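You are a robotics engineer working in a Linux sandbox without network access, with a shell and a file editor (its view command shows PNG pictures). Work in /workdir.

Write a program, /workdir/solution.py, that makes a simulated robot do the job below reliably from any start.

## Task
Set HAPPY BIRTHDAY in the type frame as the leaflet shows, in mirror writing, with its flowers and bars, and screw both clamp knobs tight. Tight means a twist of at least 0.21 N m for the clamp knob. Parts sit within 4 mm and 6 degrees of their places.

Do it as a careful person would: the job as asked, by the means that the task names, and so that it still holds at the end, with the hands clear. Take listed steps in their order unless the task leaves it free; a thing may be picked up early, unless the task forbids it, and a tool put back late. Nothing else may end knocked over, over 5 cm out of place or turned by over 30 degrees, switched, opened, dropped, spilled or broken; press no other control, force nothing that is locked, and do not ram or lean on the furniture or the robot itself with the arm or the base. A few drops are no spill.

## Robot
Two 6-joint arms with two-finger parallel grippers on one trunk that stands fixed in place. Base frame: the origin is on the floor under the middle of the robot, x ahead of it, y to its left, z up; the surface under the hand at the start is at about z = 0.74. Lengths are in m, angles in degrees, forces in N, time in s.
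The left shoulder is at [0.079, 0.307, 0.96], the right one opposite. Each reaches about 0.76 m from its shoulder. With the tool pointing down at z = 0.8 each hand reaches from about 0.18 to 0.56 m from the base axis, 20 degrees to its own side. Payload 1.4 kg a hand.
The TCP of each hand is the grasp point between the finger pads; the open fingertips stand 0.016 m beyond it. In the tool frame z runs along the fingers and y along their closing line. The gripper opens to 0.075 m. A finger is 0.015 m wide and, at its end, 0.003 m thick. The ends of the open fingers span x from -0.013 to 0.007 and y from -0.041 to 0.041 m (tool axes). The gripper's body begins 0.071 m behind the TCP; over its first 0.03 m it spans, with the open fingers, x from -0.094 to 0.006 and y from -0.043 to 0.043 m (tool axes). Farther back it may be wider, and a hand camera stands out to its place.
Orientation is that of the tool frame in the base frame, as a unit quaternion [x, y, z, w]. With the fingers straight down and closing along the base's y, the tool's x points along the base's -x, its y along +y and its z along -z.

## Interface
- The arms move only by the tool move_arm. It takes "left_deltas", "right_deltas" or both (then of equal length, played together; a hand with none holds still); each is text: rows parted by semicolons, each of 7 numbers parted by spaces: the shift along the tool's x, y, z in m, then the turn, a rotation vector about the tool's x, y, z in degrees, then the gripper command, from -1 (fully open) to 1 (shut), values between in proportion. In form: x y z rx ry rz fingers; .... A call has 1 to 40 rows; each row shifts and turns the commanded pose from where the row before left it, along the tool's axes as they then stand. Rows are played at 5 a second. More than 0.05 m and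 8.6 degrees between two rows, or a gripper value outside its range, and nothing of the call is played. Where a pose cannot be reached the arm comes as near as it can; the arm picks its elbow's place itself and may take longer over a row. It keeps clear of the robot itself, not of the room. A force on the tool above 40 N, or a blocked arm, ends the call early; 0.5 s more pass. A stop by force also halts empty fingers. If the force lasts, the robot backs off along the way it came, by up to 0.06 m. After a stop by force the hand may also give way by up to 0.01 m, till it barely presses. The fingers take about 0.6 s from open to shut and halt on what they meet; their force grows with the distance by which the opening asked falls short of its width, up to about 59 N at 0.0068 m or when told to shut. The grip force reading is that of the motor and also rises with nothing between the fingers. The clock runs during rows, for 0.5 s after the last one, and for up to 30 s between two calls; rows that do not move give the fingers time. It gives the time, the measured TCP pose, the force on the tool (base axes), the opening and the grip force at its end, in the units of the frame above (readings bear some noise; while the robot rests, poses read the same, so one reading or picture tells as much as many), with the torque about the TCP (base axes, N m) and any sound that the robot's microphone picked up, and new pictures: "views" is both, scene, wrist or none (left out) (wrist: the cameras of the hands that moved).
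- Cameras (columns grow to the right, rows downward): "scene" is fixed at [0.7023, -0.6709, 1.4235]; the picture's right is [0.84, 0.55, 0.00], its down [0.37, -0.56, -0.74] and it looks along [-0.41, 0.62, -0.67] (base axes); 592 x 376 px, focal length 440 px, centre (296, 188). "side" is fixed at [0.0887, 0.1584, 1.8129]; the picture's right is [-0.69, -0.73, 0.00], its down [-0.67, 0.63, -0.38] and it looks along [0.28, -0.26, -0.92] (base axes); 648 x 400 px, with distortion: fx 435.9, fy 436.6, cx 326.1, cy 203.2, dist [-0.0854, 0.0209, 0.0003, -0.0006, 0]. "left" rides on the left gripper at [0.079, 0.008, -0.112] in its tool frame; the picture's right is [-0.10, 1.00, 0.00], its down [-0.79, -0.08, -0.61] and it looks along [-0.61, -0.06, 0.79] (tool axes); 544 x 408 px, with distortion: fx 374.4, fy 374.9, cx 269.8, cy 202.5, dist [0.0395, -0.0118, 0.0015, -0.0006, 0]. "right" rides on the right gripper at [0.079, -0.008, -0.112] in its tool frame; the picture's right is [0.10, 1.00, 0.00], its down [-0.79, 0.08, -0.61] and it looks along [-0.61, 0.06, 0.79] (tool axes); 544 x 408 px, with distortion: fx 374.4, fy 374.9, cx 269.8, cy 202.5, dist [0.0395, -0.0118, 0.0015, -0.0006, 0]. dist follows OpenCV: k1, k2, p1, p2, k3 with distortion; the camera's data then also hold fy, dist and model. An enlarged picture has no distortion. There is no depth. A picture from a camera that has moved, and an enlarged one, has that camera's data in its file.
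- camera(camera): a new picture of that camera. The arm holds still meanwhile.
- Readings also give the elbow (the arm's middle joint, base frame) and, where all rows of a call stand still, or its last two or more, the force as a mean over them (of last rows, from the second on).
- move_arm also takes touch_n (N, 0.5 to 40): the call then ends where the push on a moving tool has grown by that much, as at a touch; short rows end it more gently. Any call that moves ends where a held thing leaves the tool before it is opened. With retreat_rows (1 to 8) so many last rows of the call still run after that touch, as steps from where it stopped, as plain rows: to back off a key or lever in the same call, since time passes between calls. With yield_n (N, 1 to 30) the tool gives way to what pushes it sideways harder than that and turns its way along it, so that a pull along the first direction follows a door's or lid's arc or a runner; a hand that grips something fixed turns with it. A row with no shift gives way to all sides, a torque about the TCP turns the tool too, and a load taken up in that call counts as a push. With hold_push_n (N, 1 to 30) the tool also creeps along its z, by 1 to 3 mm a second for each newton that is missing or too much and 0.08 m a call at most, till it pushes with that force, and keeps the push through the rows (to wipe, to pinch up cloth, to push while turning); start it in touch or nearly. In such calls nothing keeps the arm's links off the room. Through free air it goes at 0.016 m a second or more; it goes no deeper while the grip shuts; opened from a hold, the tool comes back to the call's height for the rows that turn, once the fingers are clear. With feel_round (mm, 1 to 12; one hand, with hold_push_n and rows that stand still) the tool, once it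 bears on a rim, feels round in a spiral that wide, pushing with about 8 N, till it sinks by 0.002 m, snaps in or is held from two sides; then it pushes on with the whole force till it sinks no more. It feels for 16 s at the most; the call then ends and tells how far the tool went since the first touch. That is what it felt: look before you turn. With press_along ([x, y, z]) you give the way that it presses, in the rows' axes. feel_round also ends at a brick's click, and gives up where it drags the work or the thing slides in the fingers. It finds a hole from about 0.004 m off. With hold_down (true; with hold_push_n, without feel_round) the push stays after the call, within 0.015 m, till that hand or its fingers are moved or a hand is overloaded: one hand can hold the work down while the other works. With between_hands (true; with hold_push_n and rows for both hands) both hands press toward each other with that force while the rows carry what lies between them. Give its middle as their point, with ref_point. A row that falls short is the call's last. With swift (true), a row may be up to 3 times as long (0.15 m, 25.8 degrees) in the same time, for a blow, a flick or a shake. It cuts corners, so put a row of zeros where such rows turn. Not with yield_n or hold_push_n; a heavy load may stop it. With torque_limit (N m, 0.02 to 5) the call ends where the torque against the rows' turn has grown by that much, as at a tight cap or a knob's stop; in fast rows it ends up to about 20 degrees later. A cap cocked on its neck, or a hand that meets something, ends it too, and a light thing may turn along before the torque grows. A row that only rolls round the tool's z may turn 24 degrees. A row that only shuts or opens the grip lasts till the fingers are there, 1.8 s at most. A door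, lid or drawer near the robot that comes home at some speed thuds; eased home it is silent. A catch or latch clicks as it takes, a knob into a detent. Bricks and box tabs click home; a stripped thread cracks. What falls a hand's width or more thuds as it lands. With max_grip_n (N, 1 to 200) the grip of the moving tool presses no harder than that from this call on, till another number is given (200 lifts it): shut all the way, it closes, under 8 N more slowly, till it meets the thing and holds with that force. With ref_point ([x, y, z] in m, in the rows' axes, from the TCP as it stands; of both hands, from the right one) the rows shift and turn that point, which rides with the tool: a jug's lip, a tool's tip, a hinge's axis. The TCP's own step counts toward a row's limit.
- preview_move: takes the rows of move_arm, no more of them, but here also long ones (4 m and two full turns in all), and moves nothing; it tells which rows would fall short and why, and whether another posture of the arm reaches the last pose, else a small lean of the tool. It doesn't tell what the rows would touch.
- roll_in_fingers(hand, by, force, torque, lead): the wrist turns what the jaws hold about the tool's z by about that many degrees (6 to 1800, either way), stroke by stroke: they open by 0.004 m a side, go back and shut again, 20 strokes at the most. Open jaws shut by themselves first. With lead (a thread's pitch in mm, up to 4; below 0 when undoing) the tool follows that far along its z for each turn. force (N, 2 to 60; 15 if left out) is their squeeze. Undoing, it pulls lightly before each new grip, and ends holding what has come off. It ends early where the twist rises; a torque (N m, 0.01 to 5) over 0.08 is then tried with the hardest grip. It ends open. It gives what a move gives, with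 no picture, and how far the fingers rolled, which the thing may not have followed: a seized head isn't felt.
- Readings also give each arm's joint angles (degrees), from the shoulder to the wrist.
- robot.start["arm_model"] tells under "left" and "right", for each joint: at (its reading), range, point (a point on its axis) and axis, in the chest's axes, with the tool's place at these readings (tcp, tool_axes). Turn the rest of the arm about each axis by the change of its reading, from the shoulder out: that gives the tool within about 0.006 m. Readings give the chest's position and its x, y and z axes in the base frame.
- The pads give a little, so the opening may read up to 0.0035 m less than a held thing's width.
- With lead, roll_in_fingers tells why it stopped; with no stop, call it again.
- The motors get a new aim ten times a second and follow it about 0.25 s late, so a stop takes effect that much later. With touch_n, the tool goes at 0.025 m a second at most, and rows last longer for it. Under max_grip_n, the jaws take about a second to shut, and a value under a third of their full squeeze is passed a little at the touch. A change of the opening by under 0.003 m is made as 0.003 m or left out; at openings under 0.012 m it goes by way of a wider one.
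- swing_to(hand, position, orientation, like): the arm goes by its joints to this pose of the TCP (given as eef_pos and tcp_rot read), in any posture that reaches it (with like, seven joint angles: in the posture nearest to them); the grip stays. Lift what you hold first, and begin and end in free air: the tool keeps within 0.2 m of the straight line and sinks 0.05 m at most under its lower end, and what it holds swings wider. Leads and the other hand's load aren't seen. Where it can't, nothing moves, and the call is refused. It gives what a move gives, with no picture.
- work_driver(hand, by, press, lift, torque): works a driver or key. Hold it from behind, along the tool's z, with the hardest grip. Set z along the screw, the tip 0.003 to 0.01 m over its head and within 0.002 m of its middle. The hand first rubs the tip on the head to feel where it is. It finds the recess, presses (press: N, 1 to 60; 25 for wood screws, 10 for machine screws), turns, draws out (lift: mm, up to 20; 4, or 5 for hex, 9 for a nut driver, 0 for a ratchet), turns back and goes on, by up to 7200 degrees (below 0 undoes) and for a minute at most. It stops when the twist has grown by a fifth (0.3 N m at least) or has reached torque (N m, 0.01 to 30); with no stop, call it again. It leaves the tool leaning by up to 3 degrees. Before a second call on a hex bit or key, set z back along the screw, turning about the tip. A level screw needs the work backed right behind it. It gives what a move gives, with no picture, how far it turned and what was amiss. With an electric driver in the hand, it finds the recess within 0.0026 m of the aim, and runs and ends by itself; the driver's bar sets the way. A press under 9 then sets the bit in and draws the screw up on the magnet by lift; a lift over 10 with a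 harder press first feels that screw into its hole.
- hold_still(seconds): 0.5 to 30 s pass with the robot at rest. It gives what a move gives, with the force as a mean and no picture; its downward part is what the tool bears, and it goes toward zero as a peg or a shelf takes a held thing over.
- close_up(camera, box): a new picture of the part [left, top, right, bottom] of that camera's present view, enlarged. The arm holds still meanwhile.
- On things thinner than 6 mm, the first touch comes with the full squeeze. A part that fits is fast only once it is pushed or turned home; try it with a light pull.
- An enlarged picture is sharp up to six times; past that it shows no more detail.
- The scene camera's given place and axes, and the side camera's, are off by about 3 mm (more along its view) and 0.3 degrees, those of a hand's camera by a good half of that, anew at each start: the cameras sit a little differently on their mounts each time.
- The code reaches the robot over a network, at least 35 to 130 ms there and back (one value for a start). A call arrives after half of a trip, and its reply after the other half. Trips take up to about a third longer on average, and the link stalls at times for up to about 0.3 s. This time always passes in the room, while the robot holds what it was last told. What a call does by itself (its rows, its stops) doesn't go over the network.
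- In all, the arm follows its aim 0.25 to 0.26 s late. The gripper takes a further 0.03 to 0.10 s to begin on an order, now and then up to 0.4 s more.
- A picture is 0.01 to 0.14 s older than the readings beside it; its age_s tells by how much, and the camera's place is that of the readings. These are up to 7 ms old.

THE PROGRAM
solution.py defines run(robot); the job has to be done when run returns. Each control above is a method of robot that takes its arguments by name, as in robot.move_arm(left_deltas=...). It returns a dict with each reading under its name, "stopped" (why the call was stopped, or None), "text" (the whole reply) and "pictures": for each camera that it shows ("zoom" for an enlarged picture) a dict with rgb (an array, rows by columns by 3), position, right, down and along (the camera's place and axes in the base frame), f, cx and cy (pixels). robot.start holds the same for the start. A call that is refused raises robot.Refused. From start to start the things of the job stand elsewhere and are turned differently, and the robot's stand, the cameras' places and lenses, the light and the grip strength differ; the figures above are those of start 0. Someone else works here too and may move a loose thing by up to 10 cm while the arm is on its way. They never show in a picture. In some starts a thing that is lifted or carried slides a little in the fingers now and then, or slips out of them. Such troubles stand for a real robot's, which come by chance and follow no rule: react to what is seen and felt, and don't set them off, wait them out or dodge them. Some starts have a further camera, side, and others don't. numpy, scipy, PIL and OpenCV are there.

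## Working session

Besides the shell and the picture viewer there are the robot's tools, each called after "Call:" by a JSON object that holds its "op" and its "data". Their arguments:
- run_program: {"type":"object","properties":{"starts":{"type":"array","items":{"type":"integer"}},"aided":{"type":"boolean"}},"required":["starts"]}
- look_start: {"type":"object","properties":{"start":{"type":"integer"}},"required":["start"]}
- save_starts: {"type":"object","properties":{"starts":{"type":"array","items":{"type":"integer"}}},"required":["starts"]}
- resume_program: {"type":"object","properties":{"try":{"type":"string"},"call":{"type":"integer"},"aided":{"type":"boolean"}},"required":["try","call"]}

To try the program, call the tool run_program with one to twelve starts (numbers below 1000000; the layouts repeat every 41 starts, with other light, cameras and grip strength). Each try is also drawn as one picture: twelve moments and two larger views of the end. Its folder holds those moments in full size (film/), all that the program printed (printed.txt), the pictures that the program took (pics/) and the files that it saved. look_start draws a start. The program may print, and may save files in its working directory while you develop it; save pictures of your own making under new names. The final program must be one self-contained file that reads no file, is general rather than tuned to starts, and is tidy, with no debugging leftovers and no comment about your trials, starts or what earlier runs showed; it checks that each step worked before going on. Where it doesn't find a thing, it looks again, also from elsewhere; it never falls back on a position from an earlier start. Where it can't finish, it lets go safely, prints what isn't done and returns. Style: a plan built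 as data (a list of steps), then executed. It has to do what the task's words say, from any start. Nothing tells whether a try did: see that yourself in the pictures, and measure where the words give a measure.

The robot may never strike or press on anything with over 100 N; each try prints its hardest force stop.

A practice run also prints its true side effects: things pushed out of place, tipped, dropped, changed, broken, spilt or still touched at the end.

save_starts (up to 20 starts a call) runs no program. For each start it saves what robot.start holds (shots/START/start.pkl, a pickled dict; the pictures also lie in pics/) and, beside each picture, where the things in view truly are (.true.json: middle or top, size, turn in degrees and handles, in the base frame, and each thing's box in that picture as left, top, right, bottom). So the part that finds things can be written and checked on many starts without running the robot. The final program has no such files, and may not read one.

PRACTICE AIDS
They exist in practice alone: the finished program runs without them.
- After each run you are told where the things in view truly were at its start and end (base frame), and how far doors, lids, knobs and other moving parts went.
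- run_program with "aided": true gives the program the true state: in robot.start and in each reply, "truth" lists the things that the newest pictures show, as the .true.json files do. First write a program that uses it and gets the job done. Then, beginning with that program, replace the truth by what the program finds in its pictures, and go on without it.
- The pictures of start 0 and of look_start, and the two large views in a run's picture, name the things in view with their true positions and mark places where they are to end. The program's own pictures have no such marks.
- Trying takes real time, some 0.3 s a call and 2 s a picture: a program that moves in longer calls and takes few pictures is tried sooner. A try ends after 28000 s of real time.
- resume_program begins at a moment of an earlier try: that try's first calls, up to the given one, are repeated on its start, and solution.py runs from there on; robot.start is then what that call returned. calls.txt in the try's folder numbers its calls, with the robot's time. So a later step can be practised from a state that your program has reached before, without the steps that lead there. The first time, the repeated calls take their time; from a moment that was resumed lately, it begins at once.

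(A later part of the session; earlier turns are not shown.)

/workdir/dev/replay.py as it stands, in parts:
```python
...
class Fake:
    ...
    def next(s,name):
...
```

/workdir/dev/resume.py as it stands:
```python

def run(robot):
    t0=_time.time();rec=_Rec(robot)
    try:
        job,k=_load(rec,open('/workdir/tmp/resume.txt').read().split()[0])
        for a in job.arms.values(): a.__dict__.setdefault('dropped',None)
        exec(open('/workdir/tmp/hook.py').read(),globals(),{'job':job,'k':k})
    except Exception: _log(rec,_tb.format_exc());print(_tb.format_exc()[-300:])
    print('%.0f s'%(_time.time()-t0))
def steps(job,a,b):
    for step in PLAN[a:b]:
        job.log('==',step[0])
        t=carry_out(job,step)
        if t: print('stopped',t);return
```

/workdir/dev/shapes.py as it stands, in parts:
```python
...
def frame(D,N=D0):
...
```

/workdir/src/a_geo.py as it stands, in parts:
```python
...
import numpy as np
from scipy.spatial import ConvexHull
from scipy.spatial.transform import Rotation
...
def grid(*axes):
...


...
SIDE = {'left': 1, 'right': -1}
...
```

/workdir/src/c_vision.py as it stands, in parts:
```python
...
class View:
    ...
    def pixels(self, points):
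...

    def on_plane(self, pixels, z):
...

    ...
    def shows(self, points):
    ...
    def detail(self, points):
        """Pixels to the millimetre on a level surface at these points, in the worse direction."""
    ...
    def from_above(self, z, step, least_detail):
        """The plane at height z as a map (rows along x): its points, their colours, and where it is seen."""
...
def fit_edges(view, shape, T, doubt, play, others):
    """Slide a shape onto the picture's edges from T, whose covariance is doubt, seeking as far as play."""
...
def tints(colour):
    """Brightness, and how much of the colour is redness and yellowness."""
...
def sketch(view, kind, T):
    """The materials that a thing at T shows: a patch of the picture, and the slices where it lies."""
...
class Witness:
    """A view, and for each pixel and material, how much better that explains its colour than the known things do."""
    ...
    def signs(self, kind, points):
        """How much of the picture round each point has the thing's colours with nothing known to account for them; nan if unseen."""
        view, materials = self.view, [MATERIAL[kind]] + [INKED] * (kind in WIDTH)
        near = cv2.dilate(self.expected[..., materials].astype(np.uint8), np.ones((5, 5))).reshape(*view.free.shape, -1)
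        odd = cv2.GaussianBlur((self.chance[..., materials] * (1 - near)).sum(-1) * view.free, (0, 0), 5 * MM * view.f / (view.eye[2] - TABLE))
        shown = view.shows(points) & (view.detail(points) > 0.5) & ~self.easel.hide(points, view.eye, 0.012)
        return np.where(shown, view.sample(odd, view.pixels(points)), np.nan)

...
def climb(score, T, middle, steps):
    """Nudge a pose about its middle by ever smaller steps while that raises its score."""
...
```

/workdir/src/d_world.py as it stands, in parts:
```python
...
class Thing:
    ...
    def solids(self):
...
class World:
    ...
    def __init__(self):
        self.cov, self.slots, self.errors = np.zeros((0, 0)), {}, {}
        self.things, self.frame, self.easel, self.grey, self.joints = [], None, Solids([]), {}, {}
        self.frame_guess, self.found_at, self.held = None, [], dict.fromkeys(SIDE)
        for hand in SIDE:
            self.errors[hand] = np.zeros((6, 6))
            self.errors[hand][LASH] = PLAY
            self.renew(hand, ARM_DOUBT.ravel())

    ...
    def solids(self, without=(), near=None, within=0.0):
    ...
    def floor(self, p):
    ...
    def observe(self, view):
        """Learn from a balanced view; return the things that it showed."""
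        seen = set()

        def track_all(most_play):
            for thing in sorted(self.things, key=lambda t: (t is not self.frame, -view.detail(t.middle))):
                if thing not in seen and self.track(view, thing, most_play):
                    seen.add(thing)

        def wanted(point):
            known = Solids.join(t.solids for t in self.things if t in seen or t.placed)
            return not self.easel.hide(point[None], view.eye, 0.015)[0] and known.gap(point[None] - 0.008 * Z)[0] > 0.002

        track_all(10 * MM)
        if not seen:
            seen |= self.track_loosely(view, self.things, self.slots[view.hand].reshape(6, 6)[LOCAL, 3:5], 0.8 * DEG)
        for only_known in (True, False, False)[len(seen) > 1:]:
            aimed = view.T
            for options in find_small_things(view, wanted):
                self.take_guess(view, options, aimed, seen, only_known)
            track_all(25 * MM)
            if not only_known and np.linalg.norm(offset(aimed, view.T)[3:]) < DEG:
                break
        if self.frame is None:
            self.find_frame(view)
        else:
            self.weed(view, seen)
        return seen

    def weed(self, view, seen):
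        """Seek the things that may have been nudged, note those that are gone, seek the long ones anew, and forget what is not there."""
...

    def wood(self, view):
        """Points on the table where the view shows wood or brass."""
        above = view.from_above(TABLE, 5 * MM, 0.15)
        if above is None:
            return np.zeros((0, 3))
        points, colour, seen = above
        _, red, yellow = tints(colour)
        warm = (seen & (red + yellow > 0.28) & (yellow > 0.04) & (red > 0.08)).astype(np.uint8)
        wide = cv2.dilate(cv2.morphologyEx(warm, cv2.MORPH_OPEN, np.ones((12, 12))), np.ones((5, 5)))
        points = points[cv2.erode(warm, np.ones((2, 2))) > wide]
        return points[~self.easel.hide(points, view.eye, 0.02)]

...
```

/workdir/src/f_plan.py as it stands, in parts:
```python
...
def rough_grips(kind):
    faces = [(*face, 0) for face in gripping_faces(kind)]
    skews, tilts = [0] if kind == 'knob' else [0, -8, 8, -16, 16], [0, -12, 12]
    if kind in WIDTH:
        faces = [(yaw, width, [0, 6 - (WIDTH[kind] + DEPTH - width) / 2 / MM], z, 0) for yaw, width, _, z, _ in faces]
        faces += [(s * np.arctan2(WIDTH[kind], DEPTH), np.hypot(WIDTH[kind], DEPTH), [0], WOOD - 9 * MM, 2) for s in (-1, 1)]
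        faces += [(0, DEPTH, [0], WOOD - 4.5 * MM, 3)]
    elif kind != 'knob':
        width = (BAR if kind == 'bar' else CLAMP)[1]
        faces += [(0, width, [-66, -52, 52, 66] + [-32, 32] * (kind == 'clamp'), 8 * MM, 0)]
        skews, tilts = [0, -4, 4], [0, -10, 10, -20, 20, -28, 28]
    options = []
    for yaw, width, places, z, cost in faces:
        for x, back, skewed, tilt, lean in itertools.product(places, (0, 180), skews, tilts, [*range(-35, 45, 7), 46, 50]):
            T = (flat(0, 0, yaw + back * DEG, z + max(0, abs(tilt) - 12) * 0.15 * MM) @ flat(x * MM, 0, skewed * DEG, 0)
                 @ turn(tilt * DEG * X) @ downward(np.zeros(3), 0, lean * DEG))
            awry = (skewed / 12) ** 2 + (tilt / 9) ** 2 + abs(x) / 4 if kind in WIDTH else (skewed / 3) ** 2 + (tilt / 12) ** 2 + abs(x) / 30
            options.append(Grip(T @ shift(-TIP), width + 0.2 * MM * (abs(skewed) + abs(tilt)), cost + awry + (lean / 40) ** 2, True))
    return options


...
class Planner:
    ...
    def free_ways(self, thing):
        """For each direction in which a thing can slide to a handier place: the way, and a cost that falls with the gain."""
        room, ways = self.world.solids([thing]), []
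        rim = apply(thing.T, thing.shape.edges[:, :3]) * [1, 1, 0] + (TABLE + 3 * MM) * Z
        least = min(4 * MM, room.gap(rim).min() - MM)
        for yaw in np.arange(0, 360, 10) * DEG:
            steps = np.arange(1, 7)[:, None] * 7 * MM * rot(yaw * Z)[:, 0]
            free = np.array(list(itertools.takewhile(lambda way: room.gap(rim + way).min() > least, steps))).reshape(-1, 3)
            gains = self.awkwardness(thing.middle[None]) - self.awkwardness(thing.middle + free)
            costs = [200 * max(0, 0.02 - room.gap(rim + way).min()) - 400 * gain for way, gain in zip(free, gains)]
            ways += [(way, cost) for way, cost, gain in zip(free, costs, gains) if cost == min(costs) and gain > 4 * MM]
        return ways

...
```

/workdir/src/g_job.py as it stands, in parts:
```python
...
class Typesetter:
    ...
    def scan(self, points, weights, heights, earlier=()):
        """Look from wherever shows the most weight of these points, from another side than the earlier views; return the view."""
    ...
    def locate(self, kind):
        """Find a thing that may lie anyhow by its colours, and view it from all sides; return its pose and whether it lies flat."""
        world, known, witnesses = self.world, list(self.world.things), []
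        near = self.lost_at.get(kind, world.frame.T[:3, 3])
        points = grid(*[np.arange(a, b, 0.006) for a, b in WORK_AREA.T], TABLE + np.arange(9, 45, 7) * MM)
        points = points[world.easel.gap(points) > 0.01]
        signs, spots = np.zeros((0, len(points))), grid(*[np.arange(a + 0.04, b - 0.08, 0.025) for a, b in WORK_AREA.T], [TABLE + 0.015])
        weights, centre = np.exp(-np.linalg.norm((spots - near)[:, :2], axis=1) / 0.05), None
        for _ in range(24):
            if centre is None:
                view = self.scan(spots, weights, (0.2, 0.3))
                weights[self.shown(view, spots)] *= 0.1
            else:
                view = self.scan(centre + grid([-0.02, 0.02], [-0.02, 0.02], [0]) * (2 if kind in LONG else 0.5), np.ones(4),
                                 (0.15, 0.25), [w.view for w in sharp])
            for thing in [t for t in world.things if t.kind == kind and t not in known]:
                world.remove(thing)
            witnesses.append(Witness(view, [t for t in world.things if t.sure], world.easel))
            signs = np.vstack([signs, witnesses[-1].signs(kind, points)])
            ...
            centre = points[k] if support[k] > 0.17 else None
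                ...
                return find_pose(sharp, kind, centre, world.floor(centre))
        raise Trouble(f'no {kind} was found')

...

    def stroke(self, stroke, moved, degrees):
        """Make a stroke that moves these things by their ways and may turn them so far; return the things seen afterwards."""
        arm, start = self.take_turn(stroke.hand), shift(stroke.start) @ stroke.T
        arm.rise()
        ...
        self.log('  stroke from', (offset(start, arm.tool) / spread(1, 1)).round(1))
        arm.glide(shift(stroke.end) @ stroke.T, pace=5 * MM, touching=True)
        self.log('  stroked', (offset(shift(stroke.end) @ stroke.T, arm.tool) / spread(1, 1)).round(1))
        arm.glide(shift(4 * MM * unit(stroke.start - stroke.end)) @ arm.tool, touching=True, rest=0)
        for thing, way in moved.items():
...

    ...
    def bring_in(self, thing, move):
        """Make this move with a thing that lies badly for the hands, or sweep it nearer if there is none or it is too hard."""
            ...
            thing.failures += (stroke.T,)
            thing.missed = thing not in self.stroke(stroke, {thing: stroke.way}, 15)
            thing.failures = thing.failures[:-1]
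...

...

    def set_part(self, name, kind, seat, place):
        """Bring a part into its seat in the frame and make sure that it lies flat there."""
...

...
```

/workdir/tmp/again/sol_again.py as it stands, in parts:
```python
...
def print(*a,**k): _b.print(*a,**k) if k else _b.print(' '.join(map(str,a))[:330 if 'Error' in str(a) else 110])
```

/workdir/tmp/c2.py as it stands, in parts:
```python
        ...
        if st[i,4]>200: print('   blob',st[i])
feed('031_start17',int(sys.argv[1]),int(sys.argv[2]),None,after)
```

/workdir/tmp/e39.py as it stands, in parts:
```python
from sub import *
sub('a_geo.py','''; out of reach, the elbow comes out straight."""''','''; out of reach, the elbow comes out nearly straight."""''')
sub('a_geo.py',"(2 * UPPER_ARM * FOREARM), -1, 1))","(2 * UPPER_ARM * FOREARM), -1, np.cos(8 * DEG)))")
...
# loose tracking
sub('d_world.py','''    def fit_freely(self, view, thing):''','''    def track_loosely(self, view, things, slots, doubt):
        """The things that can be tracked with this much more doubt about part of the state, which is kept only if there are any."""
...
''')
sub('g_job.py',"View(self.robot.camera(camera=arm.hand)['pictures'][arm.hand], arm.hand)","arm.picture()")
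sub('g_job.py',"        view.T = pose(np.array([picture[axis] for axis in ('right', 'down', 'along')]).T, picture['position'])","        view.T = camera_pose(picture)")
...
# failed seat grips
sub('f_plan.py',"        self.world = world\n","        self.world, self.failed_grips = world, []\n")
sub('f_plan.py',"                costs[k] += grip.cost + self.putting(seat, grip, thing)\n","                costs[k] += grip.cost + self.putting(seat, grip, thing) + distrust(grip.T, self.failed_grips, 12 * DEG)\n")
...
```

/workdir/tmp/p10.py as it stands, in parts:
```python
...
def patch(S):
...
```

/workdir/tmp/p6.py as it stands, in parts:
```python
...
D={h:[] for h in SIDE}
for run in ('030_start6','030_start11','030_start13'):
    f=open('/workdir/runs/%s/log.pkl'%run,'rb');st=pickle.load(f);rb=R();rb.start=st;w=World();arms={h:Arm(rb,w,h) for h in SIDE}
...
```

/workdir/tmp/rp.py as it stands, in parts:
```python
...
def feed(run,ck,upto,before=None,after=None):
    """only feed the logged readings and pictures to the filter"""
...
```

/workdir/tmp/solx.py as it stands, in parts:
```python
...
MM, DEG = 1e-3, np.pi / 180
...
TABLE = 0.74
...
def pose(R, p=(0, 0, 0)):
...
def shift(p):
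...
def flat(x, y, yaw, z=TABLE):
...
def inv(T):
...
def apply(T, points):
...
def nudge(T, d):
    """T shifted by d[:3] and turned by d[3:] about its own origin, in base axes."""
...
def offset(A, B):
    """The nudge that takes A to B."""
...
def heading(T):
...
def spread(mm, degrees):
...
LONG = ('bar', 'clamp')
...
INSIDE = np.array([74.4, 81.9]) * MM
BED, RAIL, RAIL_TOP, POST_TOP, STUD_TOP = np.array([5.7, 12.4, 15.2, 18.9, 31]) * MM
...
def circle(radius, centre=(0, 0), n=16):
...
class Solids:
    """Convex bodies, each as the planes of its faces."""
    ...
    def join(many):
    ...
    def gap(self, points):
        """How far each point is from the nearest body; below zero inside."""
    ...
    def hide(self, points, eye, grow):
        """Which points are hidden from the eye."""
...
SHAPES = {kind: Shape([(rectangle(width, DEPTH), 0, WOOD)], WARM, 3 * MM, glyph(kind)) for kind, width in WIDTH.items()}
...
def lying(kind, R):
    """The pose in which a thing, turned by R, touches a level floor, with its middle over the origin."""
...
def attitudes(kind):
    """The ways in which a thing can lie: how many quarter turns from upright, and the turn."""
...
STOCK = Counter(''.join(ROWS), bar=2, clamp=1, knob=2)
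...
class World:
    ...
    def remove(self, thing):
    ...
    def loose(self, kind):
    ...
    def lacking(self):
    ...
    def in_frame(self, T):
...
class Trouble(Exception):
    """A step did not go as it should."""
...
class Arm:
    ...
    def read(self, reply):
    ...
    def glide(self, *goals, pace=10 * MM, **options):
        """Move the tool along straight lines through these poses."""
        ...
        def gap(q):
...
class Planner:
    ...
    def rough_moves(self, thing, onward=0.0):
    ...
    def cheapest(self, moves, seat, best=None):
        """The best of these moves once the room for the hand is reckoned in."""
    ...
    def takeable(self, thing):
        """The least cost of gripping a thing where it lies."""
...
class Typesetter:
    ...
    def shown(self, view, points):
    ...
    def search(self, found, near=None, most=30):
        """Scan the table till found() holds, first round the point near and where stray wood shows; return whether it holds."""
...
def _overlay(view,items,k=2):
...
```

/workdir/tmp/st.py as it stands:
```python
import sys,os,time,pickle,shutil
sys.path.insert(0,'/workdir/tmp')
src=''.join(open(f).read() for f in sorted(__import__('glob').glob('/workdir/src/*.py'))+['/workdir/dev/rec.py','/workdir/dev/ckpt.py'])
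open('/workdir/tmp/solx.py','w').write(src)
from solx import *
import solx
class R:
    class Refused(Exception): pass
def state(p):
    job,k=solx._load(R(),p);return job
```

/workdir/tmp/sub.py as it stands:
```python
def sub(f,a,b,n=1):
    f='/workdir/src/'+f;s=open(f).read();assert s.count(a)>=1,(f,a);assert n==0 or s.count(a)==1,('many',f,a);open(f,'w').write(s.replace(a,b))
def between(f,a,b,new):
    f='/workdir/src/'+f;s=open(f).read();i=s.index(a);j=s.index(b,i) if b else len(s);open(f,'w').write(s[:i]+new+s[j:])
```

```bash
cd /workdir; cat dev/ckpt.py; cat > tmp/mk.py <<'E'
# collect the views of each locate episode
from rp import *
import sys,re,io,contextlib,copy
run=sys.argv[1];d='/workdir/runs/'+run
L=open(d+'/out.txt').read().splitlines()
eps=[];cur=[]
for l in L:
    if re.search(r'^ *\d+ +\d+ +locate ',l): cur.append(int(l.split()[0]))
    if ' located ' in l: eps.append((l.split()[3],cur));cur=[]
    if 'TROUBLE' in l: cur=[]
cks=sorted(int(f[1:5]) for f in os.listdir(d) if re.match(r's\d{4}.pkl',f))
for kind,calls in eps[:int(sys.argv[2])]:
    ck=max(c for c in cks if c<=calls[0]);out=[]
    def before(job):
        c=[t for t in job.world.things if t.kind==kind and not t.placed]
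        if len(c)==1 or kind=='clamp':
            for t in c: job.world.remove(t)
    def after(job,n,arm,seen):
        for t in [t for t in job.world.things if t.kind==kind and not t.placed and kind in('clamp',)]: job.world.remove(t)
        if n in calls:
            v=copy.copy(arm.view);v.things=None
            out.append((v,[copy.copy(t) for t in job.world.things if t.sure],job.world.easel,job.world.frame.T))
    with contextlib.redirect_stdout(io.StringIO()): feed(run,ck,calls[-1],before,after)
    pickle.dump((kind,out),open(f'/workdir/tmp/ep_{run}_{calls[-1]}.pkl','wb'));print(run,kind,calls)
E
cd tmp; (timeout 550 python3 mk.py 031_start10 3 & timeout 550 python3 mk.py 027_start4 4 & timeout 550 python3 mk.py 030_start11 2 & timeout 550 python3 mk.py 027_start19 3 & wait) 2>&1 | tail -20; nproc
```

```text
import pickle as _pickle, sys as _sys, types as _types
_mod=_sys.modules['solmod']=_types.ModuleType('solmod')
for _k,_v in list(globals().items()):
    if isinstance(_v,type) and _v.__module__==__name__: _v.__module__='solmod';setattr(_mod,_k,_v)
def _save(job,step,name=None):
    st=dict(step=step,n=job.robot.n,start=job.robot.start,job={k:v for k,v in job.__dict__.items() if k not in('robot','arms','planner')},
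            arms={h:{k:v for k,v in a.__dict__.items() if k not in('robot','view','reply')} for h,a in job.arms.items()})
    _pickle.dump(st,open(name or 's%04d.pkl'%job.robot.n,'wb'))
def _load(robot,path):
    st=_pickle.load(open(path,'rb'));robot.start=st['start'];robot.n=st['n']
    job=Typesetter(robot);job.__dict__.update(st['job']);job.planner=Planner(job.world)
    for k,v in World().__dict__.items(): job.world.__dict__.setdefault(k,v)
    for h,a in job.arms.items(): a.__dict__.update(st['arms'][h])
    return job,st['step']
_carry=carry_out
def carry_out(job,step):
    if step in PLAN: _save(job,PLAN.index(step))
    return _carry(job,step)
030_start11 Y [527, 529, 531, 533]
030_start11 Y [552, 554, 556, 558]
031_start10 clamp [792, 794, 796, 798]
031_start10 clamp [826, 828, 830, 832, 834]
031_start10 clamp [860, 862, 864, 866]
027_start19 * [308, 311, 314, 316, 319, 321, 323, 325, 327, 329, 331, 333]
027_start19 * [346, 348, 350, 352, 354, 356, 358, 360, 362, 364, 366]
027_start19 * [418, 420, 422, 424, 426, 428, 430, 432, 434, 436, 438, 440, 443, 445]
027_start4 clamp [709, 711, 713, 715]
027_start4 clamp [731, 733, 735, 737]
027_start4 clamp [761, 763, 765, 767, 769, 771]
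027_start4 clamp [782, 784, 786, 788]
2
```

```bash
cd /workdir; cat > tmp/e40.py <<'E'
from sub import *
between('c_vision.py','def find_pose(',None,'''def check_edges(witnesses, kind, T, freedom):
    """Slide a pose onto the edges in all the views; return the share of the edges that were found, and the pose."""
    shape, shares = SHAPES[kind], [0]
    for play in (7, 4, 2):
        doubt = spread(play / 2, play / 2 * MM / shape.radius / DEG) * np.maximum(freedom, 0.5 / play)
        fits = [fit_edges(w.view, shape, T, np.diag(doubt ** 2), play * MM, w.room) for w in witnesses]
        fits = [fit for fit in fits if fit is not None and fit.shown > 0.3]
        if fits:
            info = sum(fit.info * fit.share for fit in fits) + np.diag(np.maximum(doubt * freedom, 1e-6) ** -2)
            T = nudge(T, np.linalg.solve(info, sum(fit.info @ offset(T, fit.T) * fit.share for fit in fits)))
            shares = [fit.share for fit in fits]
    return sum(shares) / max(len(shares), 3), T


def find_pose(witnesses, kind, centre, floor):
    """The pose near centre that best explains the views and whether the thing lies flat on the floor in it; None if none does."""
    shape, room = SHAPES[kind], witnesses[-1].room
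    room = Solids(body for body in room.bodies if (body @ [*centre, 1]).max() < 2 * shape.radius + 0.02)
    gains, rim = [w.gains(centre, shape.radius) for w in witnesses], np.vstack([shape.edges[::5, :3], shape.middle])

    def score(T):
        points = apply(T, rim)
        sunk = max(0, -room.gap(points).min() - MM, TABLE - points[:, 2].min())
        patches = [(gain, *sketch(w.view, kind, T)) for w, gain in zip(witnesses, gains)]
        return np.mean([np.take_along_axis(gain[where], patch[..., None], 2).sum() for gain, patch, where in patches]) - 3 * sunk ** 2

    def climbed(poses, n, freedom):
        """The n best of these poses, each moved to where it is better still."""
        steps = np.diag(spread(4, min(14, 6 * MM / shape.radius / DEG)))[freedom > 0]
        return [climb(score, T, shape.middle, np.vstack([steps, *[[*T[:3, 0] * 0.02, 0, 0, 0]] * (kind in LONG)]))[1]
                for T in sorted(poses, key=score, reverse=True)[:n]]

    sliding, free, yaws = np.array([1, 1, 0, 0, 0, 1]), np.ones(6), np.arange(0, 360, 8 if kind in LONG else 20) * DEG
    poses = [T for _, R in attitudes(kind) for T in climbed([flat(*centre[:2], yaw, floor) @ lying(kind, R) for yaw in yaws], 3, sliding)]
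    options = [(*check_edges(witnesses, kind, T, sliding), True) for T in poses]
    if room.gap(centre[None])[0] < shape.radius + 5 * MM:
        poses = climbed([pose(R, centre - R @ shape.middle) for R in Rotation.random(600, random_state=0).as_matrix()], 8, free) + climbed(poses, 3, free)
        best = max(poses, key=score) @ shift(shape.middle)
        poses += climbed([best @ pose(R) @ shift(-shape.middle) for R in Rotation.create_group('O').as_matrix()], 5, free)
        options += [(*check_edges(witnesses, kind, T, free), False) for T in poses]
    find_pose.note = [(round(share, 2), round(score(T) * 1e6), is_flat, apply(T, shape.middle), T[2, :3], round(heading(T) / DEG), round(room.gap(apply(T, rim)).min() / MM, 1), T) for share, T, is_flat in options]
    return options
''')
E
cd tmp; cp ../src/c_vision.py c_vision.bak; python3 e40.py; cat > ev.py <<'E'
from st import *
import sys,glob,time
def load(f):
    kind,out=pickle.load(open(f,'rb'))
    return kind,[Witness(v,things,easel) for v,things,easel,_ in out],out
if __name__=='__main__':
  for f in sys.argv[1:]:
    kind,ws,out=load(f);run,n=f[3:-4].rsplit('_',1)
    l=[l for l in open(f'/workdir/runs/{run}/out.txt') if ' locate ' in l and l.split()[0]==n][0]
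    import re
    a=re.findall(r'\[([^\]]*)\]',l);c=np.array([float(x) for x in a[0].split()]);sg=[float(x) for x in a[1].split()]
    sharp=[w for w,s in zip(ws,sg) if s>0.1 and w.view.detail(c)>0.8]
    fl=TABLE+BED*(abs(apply(inv(out[0][3]),c)[:2])<INSIDE).all()
    t=time.time();find_pose(sharp,kind,c,fl);print('==',f,kind,c,len(sharp),'%.0fs'%(time.time()-t))
    N=sorted(find_pose.note,key=lambda e:-e[0]);shown=[]
    for e in N:
        if len(shown)<5 and not any(abs(e[4]-s[4]).max()<.2 and np.linalg.norm(e[3]-s[3])<.003 and e[2]==s[2] for s in shown): shown.append(e);print('  ',*e[:7])
    print('   best colour',*max(N,key=lambda e:e[1])[:7])
    tiles=[solx._overlay(w.view,[(SHAPES[kind],N[0][7],(0,255,0))],2) for w in sharp[:4]]
    crops=[]
    for w,im in zip(sharp,tiles):
        p=(w.view.pixels(N[0][3][None])[0]*2).astype(int);r=200 if kind in LONG else 100
        im=np.pad(im,((400,400),(400,400),(0,0)));p=np.clip(p,0,[1088,816])+400
        crops.append(cv2.resize(im[p[1]-r:p[1]+r,p[0]-r:p[0]+r],(330,330),interpolation=cv2.INTER_AREA))
    cv2.imwrite(f[:-4]+'.png',np.hstack(crops+[np.zeros((330,330,3),np.uint8)]*(4-len(crops)))[...,::-1])
E
(python3 ev.py ep_031*.pkl ep_030*.pkl > o1.txt 2>&1 & python3 ev.py ep_027*.pkl > o2.txt 2>&1; wait); cat o1.txt o2.txt | cut -c1-150
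```

```text
== ep_031_start10_798.pkl clamp [ 0.672 -0.182  0.763] 4 6s
   0.92 232 False [ 0.675 -0.183  0.751] [ 0.007 -1.     0.003] -128 27.1
   0.91 223 True [ 0.675 -0.183  0.752] [ 0. -1. -0.] -128 26.9
   0.76 -121 True [ 0.664 -0.174  0.752] [ 0.  1. -0.] -128 26.8
   0.71 -75 True [ 0.664 -0.174  0.752] [ 0. -1. -0.] 52 27.0
   0.62 246 False [ 0.675 -0.181  0.758] [-0.017  0.143  0.99 ] 52 29.1
   best colour 0.6 766 False [ 0.671 -0.179  0.754] [ 0.001 -0.68  -0.733] 52 27.0
== ep_031_start10_834.pkl clamp [ 0.672 -0.188  0.763] 4 6s
   0.89 400 False [ 0.678 -0.184  0.751] [ 0.005 -1.     0.   ] -128 27.8
   0.86 415 False [ 0.678 -0.184  0.751] [-0.004  1.     0.006] 52 27.9
   0.85 380 True [ 0.678 -0.184  0.752] [-0.  1. -0.] 53 27.8
   0.85 380 True [ 0.678 -0.184  0.752] [ 0. -1. -0.] -127 27.8
   0.56 45 True [ 0.667 -0.176  0.752] [ 0. -1. -0.] 54 28.1
   best colour 0.46 811 False [ 0.678 -0.192  0.766] [-0.006  0.764  0.645] 52 31.8
== ep_031_start10_866.pkl clamp [ 0.678 -0.188  0.756] 4 6s
   0.89 961 False [ 0.68  -0.184  0.751] [-0.006  0.998  0.061] 52 29.0
   0.88 956 False [ 0.68  -0.184  0.751] [ 0.007 -0.998  0.065] -128 29.1
   0.85 941 True [ 0.679 -0.184  0.752] [-0.  1.  0.] 53 28.5
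   0.85 941 True [ 0.679 -0.184  0.752] [ 0. -1.  0.] -127 28.5
   0.69 536 True [ 0.668 -0.176  0.752] [ 0.  1. -0.] -127 28.5
   best colour 0.56 1333 False [ 0.675 -0.182  0.755] [-0.024 -0.731 -0.682] 56 29.6
== ep_030_start11_533.pkl Y [0.402 0.178 0.756] 4 4s
   0.87 457 True [0.395 0.172 0.758] [-0.  0. -1.] 71 0.1
   0.86 648 True [0.395 0.172 0.756] [-0. -0.  1.] -89 -0.1
   0.84 650 False [0.395 0.172 0.756] [-0.009  0.005  1.   ] -89 -0.1
   0.84 463 False [0.395 0.172 0.757] [-0.037  0.027 -0.999] -17 -1.6
   0.69 413 True [0.394 0.173 0.757] [-1. -0. -0.] 91 -0.3
   best colour 0.84 650 False [0.395 0.172 0.756] [-0.009  0.005  1.   ] -89 -0.1
== ep_030_start11_558.pkl Y [0.324 0.25  0.749] 4 4s
   0.95 -253 True [0.325 0.25  0.75 ] [ 0. -0.  1.] 93 -10.2
   0.74 -210 True [0.325 0.25  0.751] [-1.  0. -0.] -90 -8.9
   0.73 -212 True [0.325 0.25  0.751] [ 1. -0. -0.] 90 -8.9
   0.59 -81 True [0.327 0.25  0.755] [ 0.  1. -0.] 2 -5.4
   0.53 -82 True [0.327 0.25  0.755] [-0. -1. -0.] -180 -5.4
   best colour 0.32 -54 True [0.325 0.242 0.755] [ 0. -1.  0.] -135 -3.8
Traceback (most recent call last):
  File "/workdir/tmp/ev.py", line 8, in <module>
    kind,ws,out=load(f);run,n=f[3:-4].rsplit('_',1)
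                ~~~~^^^
  File "/workdir/tmp/ev.py", line 4, in load
    kind,out=pickle.load(open(f,'rb'))
             ~~~~~~~~~~~^^^^^^^^^^^^^^
ModuleNotFoundError: No module named 'solmod'
```

```bash
cd /workdir/tmp; python3 ev.py ep_027*.pkl | cut -c1-150;  python3 -c "
import cv2,glob,numpy as np
fs=sorted(glob.glob('ep_027_start4*.png'))+sorted(glob.glob('ep_031*.png'))[:1]
cv2.imwrite('a.png',cv2.resize(np.vstack([cv2.imread(f) for f in fs]),None,fx=.75,fy=.75,interpolation=cv2.INTER_AREA));print(fs)"
```

```text
== ep_027_start19_333.pkl * [0.696 0.202 0.784] 4 3s
   0.41 238 True [0.729 0.183 0.752] [-0.  0. -1.] 27 1000.0
   0.38 229 True [0.725 0.187 0.754] [-1.  0.  0.] 16 1000.0
   0.38 229 True [0.725 0.187 0.754] [ 1. -0.  0.] -164 1000.0
   0.35 217 True [0.728 0.188 0.755] [ 0.  1. -0.] -43 1000.0
   0.35 217 True [0.728 0.188 0.755] [-0. -1. -0.] 137 1000.0
   best colour 0.41 238 True [0.729 0.183 0.752] [-0.  0. -1.] 27 1000.0
== ep_027_start19_366.pkl * [0.696 0.202 0.784] 4 3s
   0.36 42 True [0.738 0.175 0.753] [ 0. -0. -1.] 45 1000.0
   0.36 46 True [0.748 0.17  0.754] [-1. -0.  0.] -99 1000.0
   0.36 46 True [0.748 0.17  0.754] [1. 0. 0.] 81 1000.0
   0.35 49 True [0.745 0.169 0.755] [0. 1. 0.] 167 1000.0
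   0.35 49 True [0.745 0.169 0.755] [-0. -1.  0.] -13 1000.0
   best colour 0.34 51 True [0.745 0.17  0.755] [-0.  1. -0.] -13 1000.0
== ep_027_start19_445.pkl * [0.51  0.022 0.756] 4 5s
   0.53 -196 True [ 0.498 -0.011  0.758] [-0.  0. -1.] 90 -8.1
   0.51 -238 False [ 0.497 -0.011  0.755] [ 0.417 -0.799 -0.433] 47 -9.0
   0.41 -224 True [0.494 0.    0.761] [-0.  1.  0.] -89 -4.2
   0.38 -167 False [ 0.497 -0.005  0.75 ] [ 0.933 -0.052 -0.356] -3 -4.2
   0.37 -200 True [ 0.495 -0.017  0.761] [-0.  1. -0.] 104 -8.6
   best colour 0.0 9 False [ 0.497 -0.027  0.753] [-0.162  0.107 -0.981] 63 -2.8
== ep_027_start4_715.pkl clamp [ 0.63  -0.308  0.756] 4 6s
   0.8 1815 True [ 0.609 -0.356  0.754] [ 0. -0.  1.] -112 12.7
   0.8 1800 False [ 0.61  -0.356  0.754] [-0.003 -0.004  1.   ] -112 12.6
   0.67 1887 False [ 0.614 -0.359  0.75 ] [ 0.028 -0.559 -0.829] -118 16.1
   0.67 1891 False [ 0.614 -0.359  0.75 ] [-0.028  0.559 -0.829] 62 16.1
   0.59 2016 False [ 0.608 -0.355  0.76 ] [-0.026 -0.608  0.794] 68 13.3
   best colour 0.59 2016 False [ 0.608 -0.355  0.76 ] [-0.026 -0.608  0.794] 68 13.3
== ep_027_start4_737.pkl clamp [ 0.63  -0.332  0.756] 4 7s
   0.73 1847 True [ 0.616 -0.36   0.754] [ 0. -0.  1.] -115 23.5
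   0.71 1808 False [ 0.617 -0.361  0.751] [-0.023  0.019  1.   ] -114 24.6
   0.65 1805 False [ 0.619 -0.362  0.746] [-0.067  0.147 -0.987] 16 27.1
   0.64 2104 False [ 0.616 -0.361  0.755] [ 0.001 -0.603  0.798] 65 25.5
   0.6 1750 False [ 0.625 -0.365  0.742] [ 0.018  0.705 -0.709] 68 28.9
   best colour 0.5 2107 True [ 0.615 -0.36   0.754] [ 0.  0. -1.] 0 25.3
== ep_027_start4_771.pkl clamp [ 0.648 -0.29   0.756] 4 6s
   0.82 987 True [ 0.644 -0.293  0.752] [0. 1. 0.] 68 17.6
   0.81 983 True [ 0.644 -0.293  0.752] [-0. -1.  0.] -112 17.6
   0.8 973 False [ 0.644 -0.293  0.75 ] [-0.001 -0.998  0.059] -112 18.8
   0.6 1356 False [ 0.647 -0.294  0.755] [0.059 0.935 0.349] 70 19.2
   0.53 1743 False [ 0.65  -0.297  0.759] [0.01  0.735 0.678] 69 21.8
   best colour 0.53 1743 False [ 0.65  -0.297  0.759] [0.01  0.735 0.678] 69 21.8
== ep_027_start4_788.pkl clamp [ 0.648 -0.302  0.749] 4 7s
   0.85 864 True [ 0.64  -0.303  0.752] [0. 1. 0.] 67 18.9
   0.75 903 False [ 0.64  -0.303  0.752] [ 0.002 -0.998  0.06 ] -113 20.2
   0.7 892 True [ 0.64  -0.303  0.752] [ 0. -1.  0.] -114 19.9
   0.6 806 True [ 0.635 -0.302  0.754] [-0. -0. -1.] 0 16.5
   0.51 1598 False [ 0.636 -0.302  0.752] [-0.01   0.723 -0.691] -114 15.0
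   best colour 0.51 1598 False [ 0.636 -0.302  0.752] [-0.01   0.723 -0.691] -114 15.0
['ep_027_start4_715.png', 'ep_027_start4_737.png', 'ep_027_start4_771.png', 'ep_027_start4_788.png', 'ep_031_start10_798.png']
```

View /workdir/tmp/a.png

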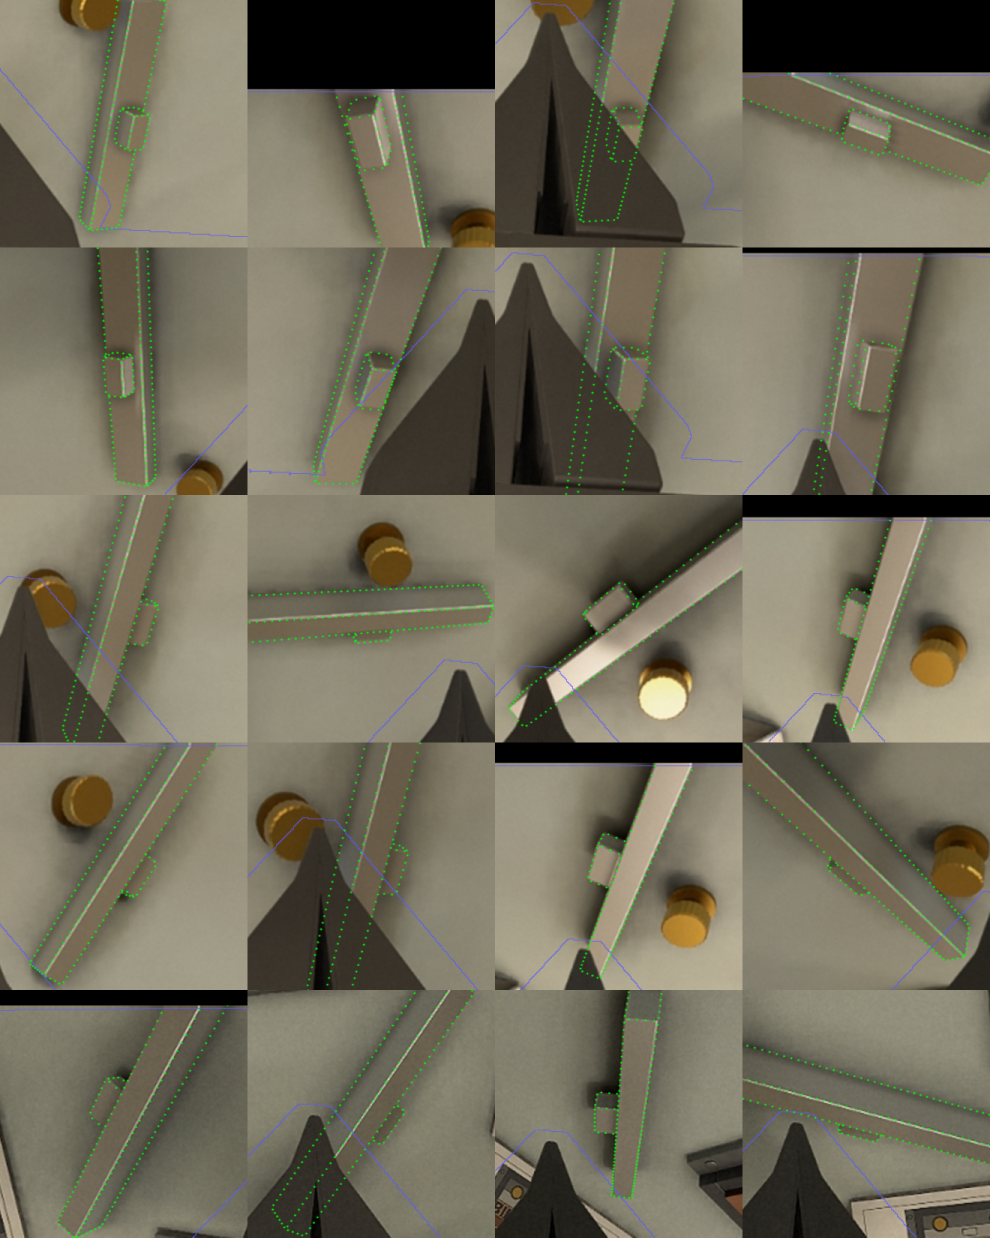

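```bash
cd /workdir; cat > tmp/e41.py <<'E'
from sub import *
between('c_vision.py','    find_pose.note = ',None,'''    options = [(score(T), share, T, lies_flat) for share, T, lies_flat in options if lies_flat or room.gap(apply(T, rim)).min() < 4 * MM]
    most = max(max(option[0] for option in options), 1e-4)
    options = [(share + 0.3 * gain / most + 0.05 * lies_flat, T, lies_flat) for gain, share, T, lies_flat in options if share > 0.58 and gain > 0]
    find_pose.note = sorted([(round(o[0], 2), o[2], o[1][2, :3].round(1).tolist()) for o in options], reverse=True)[:5], round(most * 1e6)
    return max(options, key=lambda option: option[0])[1:] if options else None
''')
sub('c_vision.py','''        shown = view.shows(points) & (view.detail(points) > 0.5) & ~self.easel.hide(points, view.eye, 0.012)
''','''        beyond = view.on_plane(view.pixels(points), TABLE)
        shown = view.shows(points) & (view.detail(points) > 0.5) & ~self.easel.hide(beyond, view.eye, 0.008)
''')
between('g_job.py','''        for _ in range(24):
            if centre is None:''','''        raise Trouble(f'no {kind} was found')''','''        favour = 0.7 + 0.3 * np.exp(-np.linalg.norm(points - near, axis=1) / 0.15)
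        for _ in range(32):
            if centre is None:
                view = self.scan(spots, weights, (0.2, 0.3))
                weights[self.shown(view, spots)] *= 0.1
            else:
                view = self.scan(centre + grid([-0.02, 0.02], [-0.02, 0.02], [0]) * (2 if kind in LONG else 0.5), np.ones(4),
                                 (0.15, 0.25), [w.view for w in sharp])
            for thing in [t for t in world.things if t.kind == kind and t not in known]:
                world.remove(thing)
            witnesses.append(Witness(view, [t for t in world.things if t.sure], world.easel))
            signs = np.vstack([signs, witnesses[-1].signs(kind, points)])
            count = np.isfinite(signs).sum(0)
            support = np.exp(np.nansum(np.log(signs + 0.03), 0) / np.maximum(count, 1)) * (1 - 0.3 ** count) * favour
            k = next(k for k in np.argsort(-support) if 0 < witnesses[-1].room.gap(points[k:k + 1]) < (0.025 if points[k, 2] > TABLE + 0.02 else 9))
            centre = points[k] if support[k] > 0.17 else None
            sharp = [w for w, sign in zip(witnesses, signs[:, k]) if sign > 0.1 and w.view.detail(points[k]) > 0.8]
            self.log('  locate', kind, points[k], round(support[k], 2), signs[:, k].round(2))
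            if centre is not None and len(sharp) >= 4:
                found = find_pose(sharp[-6:], kind, centre, world.floor(centre))
                if found:
                    self.lost_at[kind] = centre
                    return found
                favour *= 1 - 0.7 * np.exp(-((points - centre)[:, :2] ** 2).sum(1) / 0.03 ** 2)
''')
# the printed card
sub('d_world.py','''        self.frame_guess, self.found_at, self.held = None, [], dict.fromkeys(SIDE)
''','''        self.frame_guess, self.found_at, self.held, self.paper = None, [], dict.fromkeys(SIDE), np.zeros((0, 3))
''')
sub('d_world.py','''    def wood(self, view):''','''    def note_paper(self, view):
        """Remember the points on the table where the view shows the printed card."""
        above = view.from_above(TABLE, 5 * MM, 0.4)
        if above is not None:
            points, colour, seen = above
            _, red, yellow = tints(colour)
            points = points[cv2.morphologyEx((seen & (red > 0.06) & (yellow < 0.12)).astype(np.uint8), cv2.MORPH_OPEN, np.ones((7, 7))) > 0]
            points = points[~Solids.join([self.easel, self.frame.solids]).hide(points, view.eye, 0.02)]
            self.paper = np.unique(np.vstack([self.paper, (points / (4 * MM)).round() * 4 * MM]), axis=0)

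    def wood(self, view):''')
sub('d_world.py','''            self.weed(view, seen)
        return seen''','''            self.weed(view, seen)
            self.note_paper(view)
        return seen''')
sub('a_geo.py','from scipy.spatial import ConvexHull','from scipy.spatial import ConvexHull, KDTree')
sub('f_plan.py','''        room, ways = self.world.solids([thing]), []''','''        room, paper, ways = self.world.solids([thing]), KDTree(self.world.paper), []''')
sub('f_plan.py','''            costs = [200 * max(0, 0.02 - room.gap(rim + way).min()) - 400 * gain for way, gain in zip(free, gains)]
''','''            shoves = np.cumsum([paper.query(rim + way)[0].min() < 7 * MM for way in free])
            costs = [200 * max(0, 0.02 - room.gap(rim + way).min()) + 4 * shove - 400 * gain for way, shove, gain in zip(free, shoves, gains)]
''')
sub('f_plan.py','''            T = (flat(0, 0, yaw + back * DEG, z + max(0, abs(tilt) - 12) * 0.15 * MM) @ flat(x * MM, 0, skewed * DEG, 0)''','''            past = 6 * np.sin(lean * DEG) * (kind == 'knob')
            T = (flat(0, 0, yaw + back * DEG, z + max(0, abs(tilt) - 12) * 0.15 * MM) @ flat((x + past) * MM, 0, skewed * DEG, 0)''')
E
cd tmp; python3 e41.py; cat > c5.py <<'E'
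from rp import *
import sys,io,contextlib
tiles=[]
for run,ck,upto in (('031_start17',22,60),('031_start4',0,0),('031_start18',0,0),('030_start14',0,0),('030_start6',0,0),('031_start12',0,0)):
    cks=sorted(int(f[1:5]) for f in os.listdir('/workdir/runs/'+run) if f[0]=='s' and f.endswith('.pkl'))
    with contextlib.redirect_stdout(io.StringIO()): job=feed(run,cks[1],upto or cks[2]+10)
    im=np.zeros((300,450,3),np.uint8);px=lambda p:(int((0.7-p[1])/.003),int((1-p[0])/.003))
    for p in job.world.paper: cv2.circle(im,px(p),1,(255,255,255),-1)
    for t in job.world.things:
        for p in apply(t.T,t.shape.corners): cv2.circle(im,px(p),1,(0,200,255),-1)
    cv2.putText(im,run,(5,290),0,.5,(0,255,0));im[0]=im[:,0]=128;tiles.append(im)
cv2.imwrite('/workdir/tmp/a.png',np.vstack([np.hstack(tiles[:3]),np.hstack(tiles[3:])]))
E
timeout 570 python3 c5.py
```

```text
(no output)
```

View /workdir/tmp/a.png

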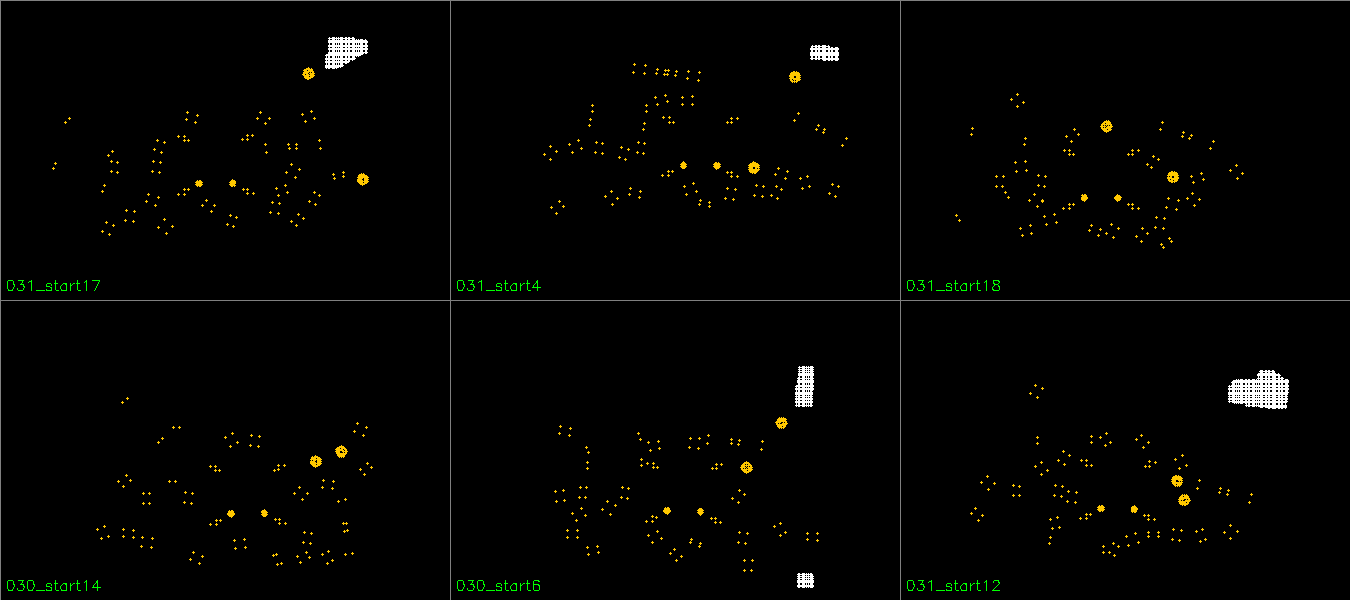

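```bash
cd /workdir; cat > tmp/e42.py <<'E'
from sub import *
between('g_job.py','''        for _ in range(24):
            far = ''','''    def set_part(''','''        for _ in range(24):
            for thing in [t for t in world.things if not t.sure]:
                self.search(lambda: not world.lacking()[thing.kind], thing.middle, 4)
            far = [thing for kind in STOCK for thing in world.loose(kind) if world.in_frame(thing.T)[0, 3] > 0 and planner.takeable(thing) > 6]
            if not far:
                break
            self.bring_in(far[0], planner.cheapest(planner.rough_moves(far[0]), None))

''')
sub('g_job.py','''    def stroke(self, stroke, moved, degrees):
        """Make a stroke that moves these things by their ways and may turn them so far; return the things seen afterwards."""''',
'''    def stroke(self, stroke, moved, degrees, legs=(1,)):
        """Make a stroke that moves these things by their ways and may turn them so far; return the things seen afterwards.

        Each leg, given as a share of the stroke, makes up for the height that the one before lost or gained.
        """''')
sub('g_job.py','''        arm.glide(shift(stroke.end) @ stroke.T, pace=5 * MM, touching=True)
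        self.log('  stroked', (offset(shift(stroke.end) @ stroke.T, arm.tool) / spread(1, 1)).round(1))
''','''        lift = 0.0
        for share in legs:
            goal = shift(share * (stroke.end - stroke.start)) @ start
            arm.glide(shift(lift * Z) @ goal, pace=5 * MM, touching=True)
            lift = np.clip(lift + 0.8 * (goal - arm.tool)[2, 3], -8 * MM, 8 * MM)
            self.log('  stroked', (offset(goal, arm.tool) / spread(1, 1)).round(1))
''')
sub('g_job.py','self.stroke(stroke, {thing: stroke.way}, 15)','self.stroke(stroke, {thing: stroke.way}, 15, (0.15, 0.4, 0.7, 1))')
E
cd tmp; python3 e42.py; cd ..; python3 -c "
from scipy.spatial import KDTree;import numpy as np
print(KDTree(np.zeros((0,3))).query(np.ones((2,3))))"
cat > tmp/hook.py <<'E'
for a in job.arms.values(): a.read(job.robot.hold_still(seconds=0.5))
steps(job,k,k+1)
E
echo /workdir/runs/031_start17/s0050.pkl > tmp/resume.txt; sh dev/build.sh dev/rec.py dev/ckpt.py dev/drop.py dev/resume.py; sed -n '49,52p' runs/031_start17/calls.txt
```

```text
(array([inf, inf]), array([0, 0]))
49 131.6 s move_arm
50 131.7 s camera
51 136.7 s swing_to
52 137.7 s move_arm
```

Call:
{"op": "resume_program", "data": {"try": "031_start17", "call": 50}}

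```text
start 17: the program ran to its end; ended at 243 s after 55 calls; force stops 0; side effects: none; picture: runs/032_start17/film.png
truly, at the start (base frame, m): flower type block middle [0.497, -0.182, 0.752], turned 149.0 degrees; letter h type block middle [0.66, -0.229, 0.752], turned -159.0 degrees; letter a type block middle [0.413, 0.241, 0.752], turned -21.0 degrees; letter p type block middle [0.349, 0.002, 0.752], turned 69.0 degrees; letter p type block middle [0.351, -0.194, 0.752], turned 50.0 degrees; letter y type block middle [0.327, 0.374, 0.752], turned -117.0 degrees; flower type block middle [0.333, 0.202, 0.752], turned -38.0 degrees; letter b type block middle [0.394, 0.071, 0.752], turned 145.0 degrees; letter i type block middle [0.484, -0.318, 0.752], turned -171.0 degrees; letter r type block middle [0.659, 0.121, 0.752], turned -16.0 degrees; letter t type block middle [0.415, -0.246, 0.752], turned -118.0 degrees; letter h type block middle [0.574, 0.219, 0.752], turned -110.0 degrees; letter d type block middle [0.656, -0.093, 0.752], turned -34.0 degrees; letter a type block middle [0.364, 0.307, 0.752], turned 86.0 degrees; letter y type block middle [0.439, -0.148, 0.752], turned -165.0 degrees; spacing bar middle [0.481, 0.461, 0.747], turned 65.0 degrees
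truly, at the end (base frame, m): flower type block middle [0.497, -0.182, 0.752], turned 149.0 degrees; letter h type block middle [0.658, -0.23, 0.752], turned -159.0 degrees; letter a type block middle [0.413, 0.241, 0.752], turned -21.0 degrees; letter p type block middle [0.349, 0.002, 0.752], turned 69.0 degrees; letter p type block middle [0.351, -0.194, 0.752], turned 50.0 degrees; letter y type block middle [0.327, 0.374, 0.752], turned -117.0 degrees; flower type block middle [0.333, 0.202, 0.752], turned -38.0 degrees; letter b type block middle [0.394, 0.071, 0.752], turned 145.0 degrees; letter i type block middle [0.484, -0.318, 0.752], turned -171.0 degrees; letter r type block middle [0.659, 0.121, 0.752], turned -16.0 degrees; letter t type block middle [0.415, -0.246, 0.752], turned -118.0 degrees; letter h type block middle [0.574, 0.219, 0.752], turned -110.0 degrees; letter d type block middle [0.656, -0.093, 0.752], turned -34.0 degrees; letter a type block middle [0.364, 0.307, 0.752], turned 86.0 degrees; letter y type block middle [0.439, -0.148, 0.752], turned -165.0 degrees; spacing bar middle [0.481, 0.461, 0.747], turned 65.0 degrees
81 s
```

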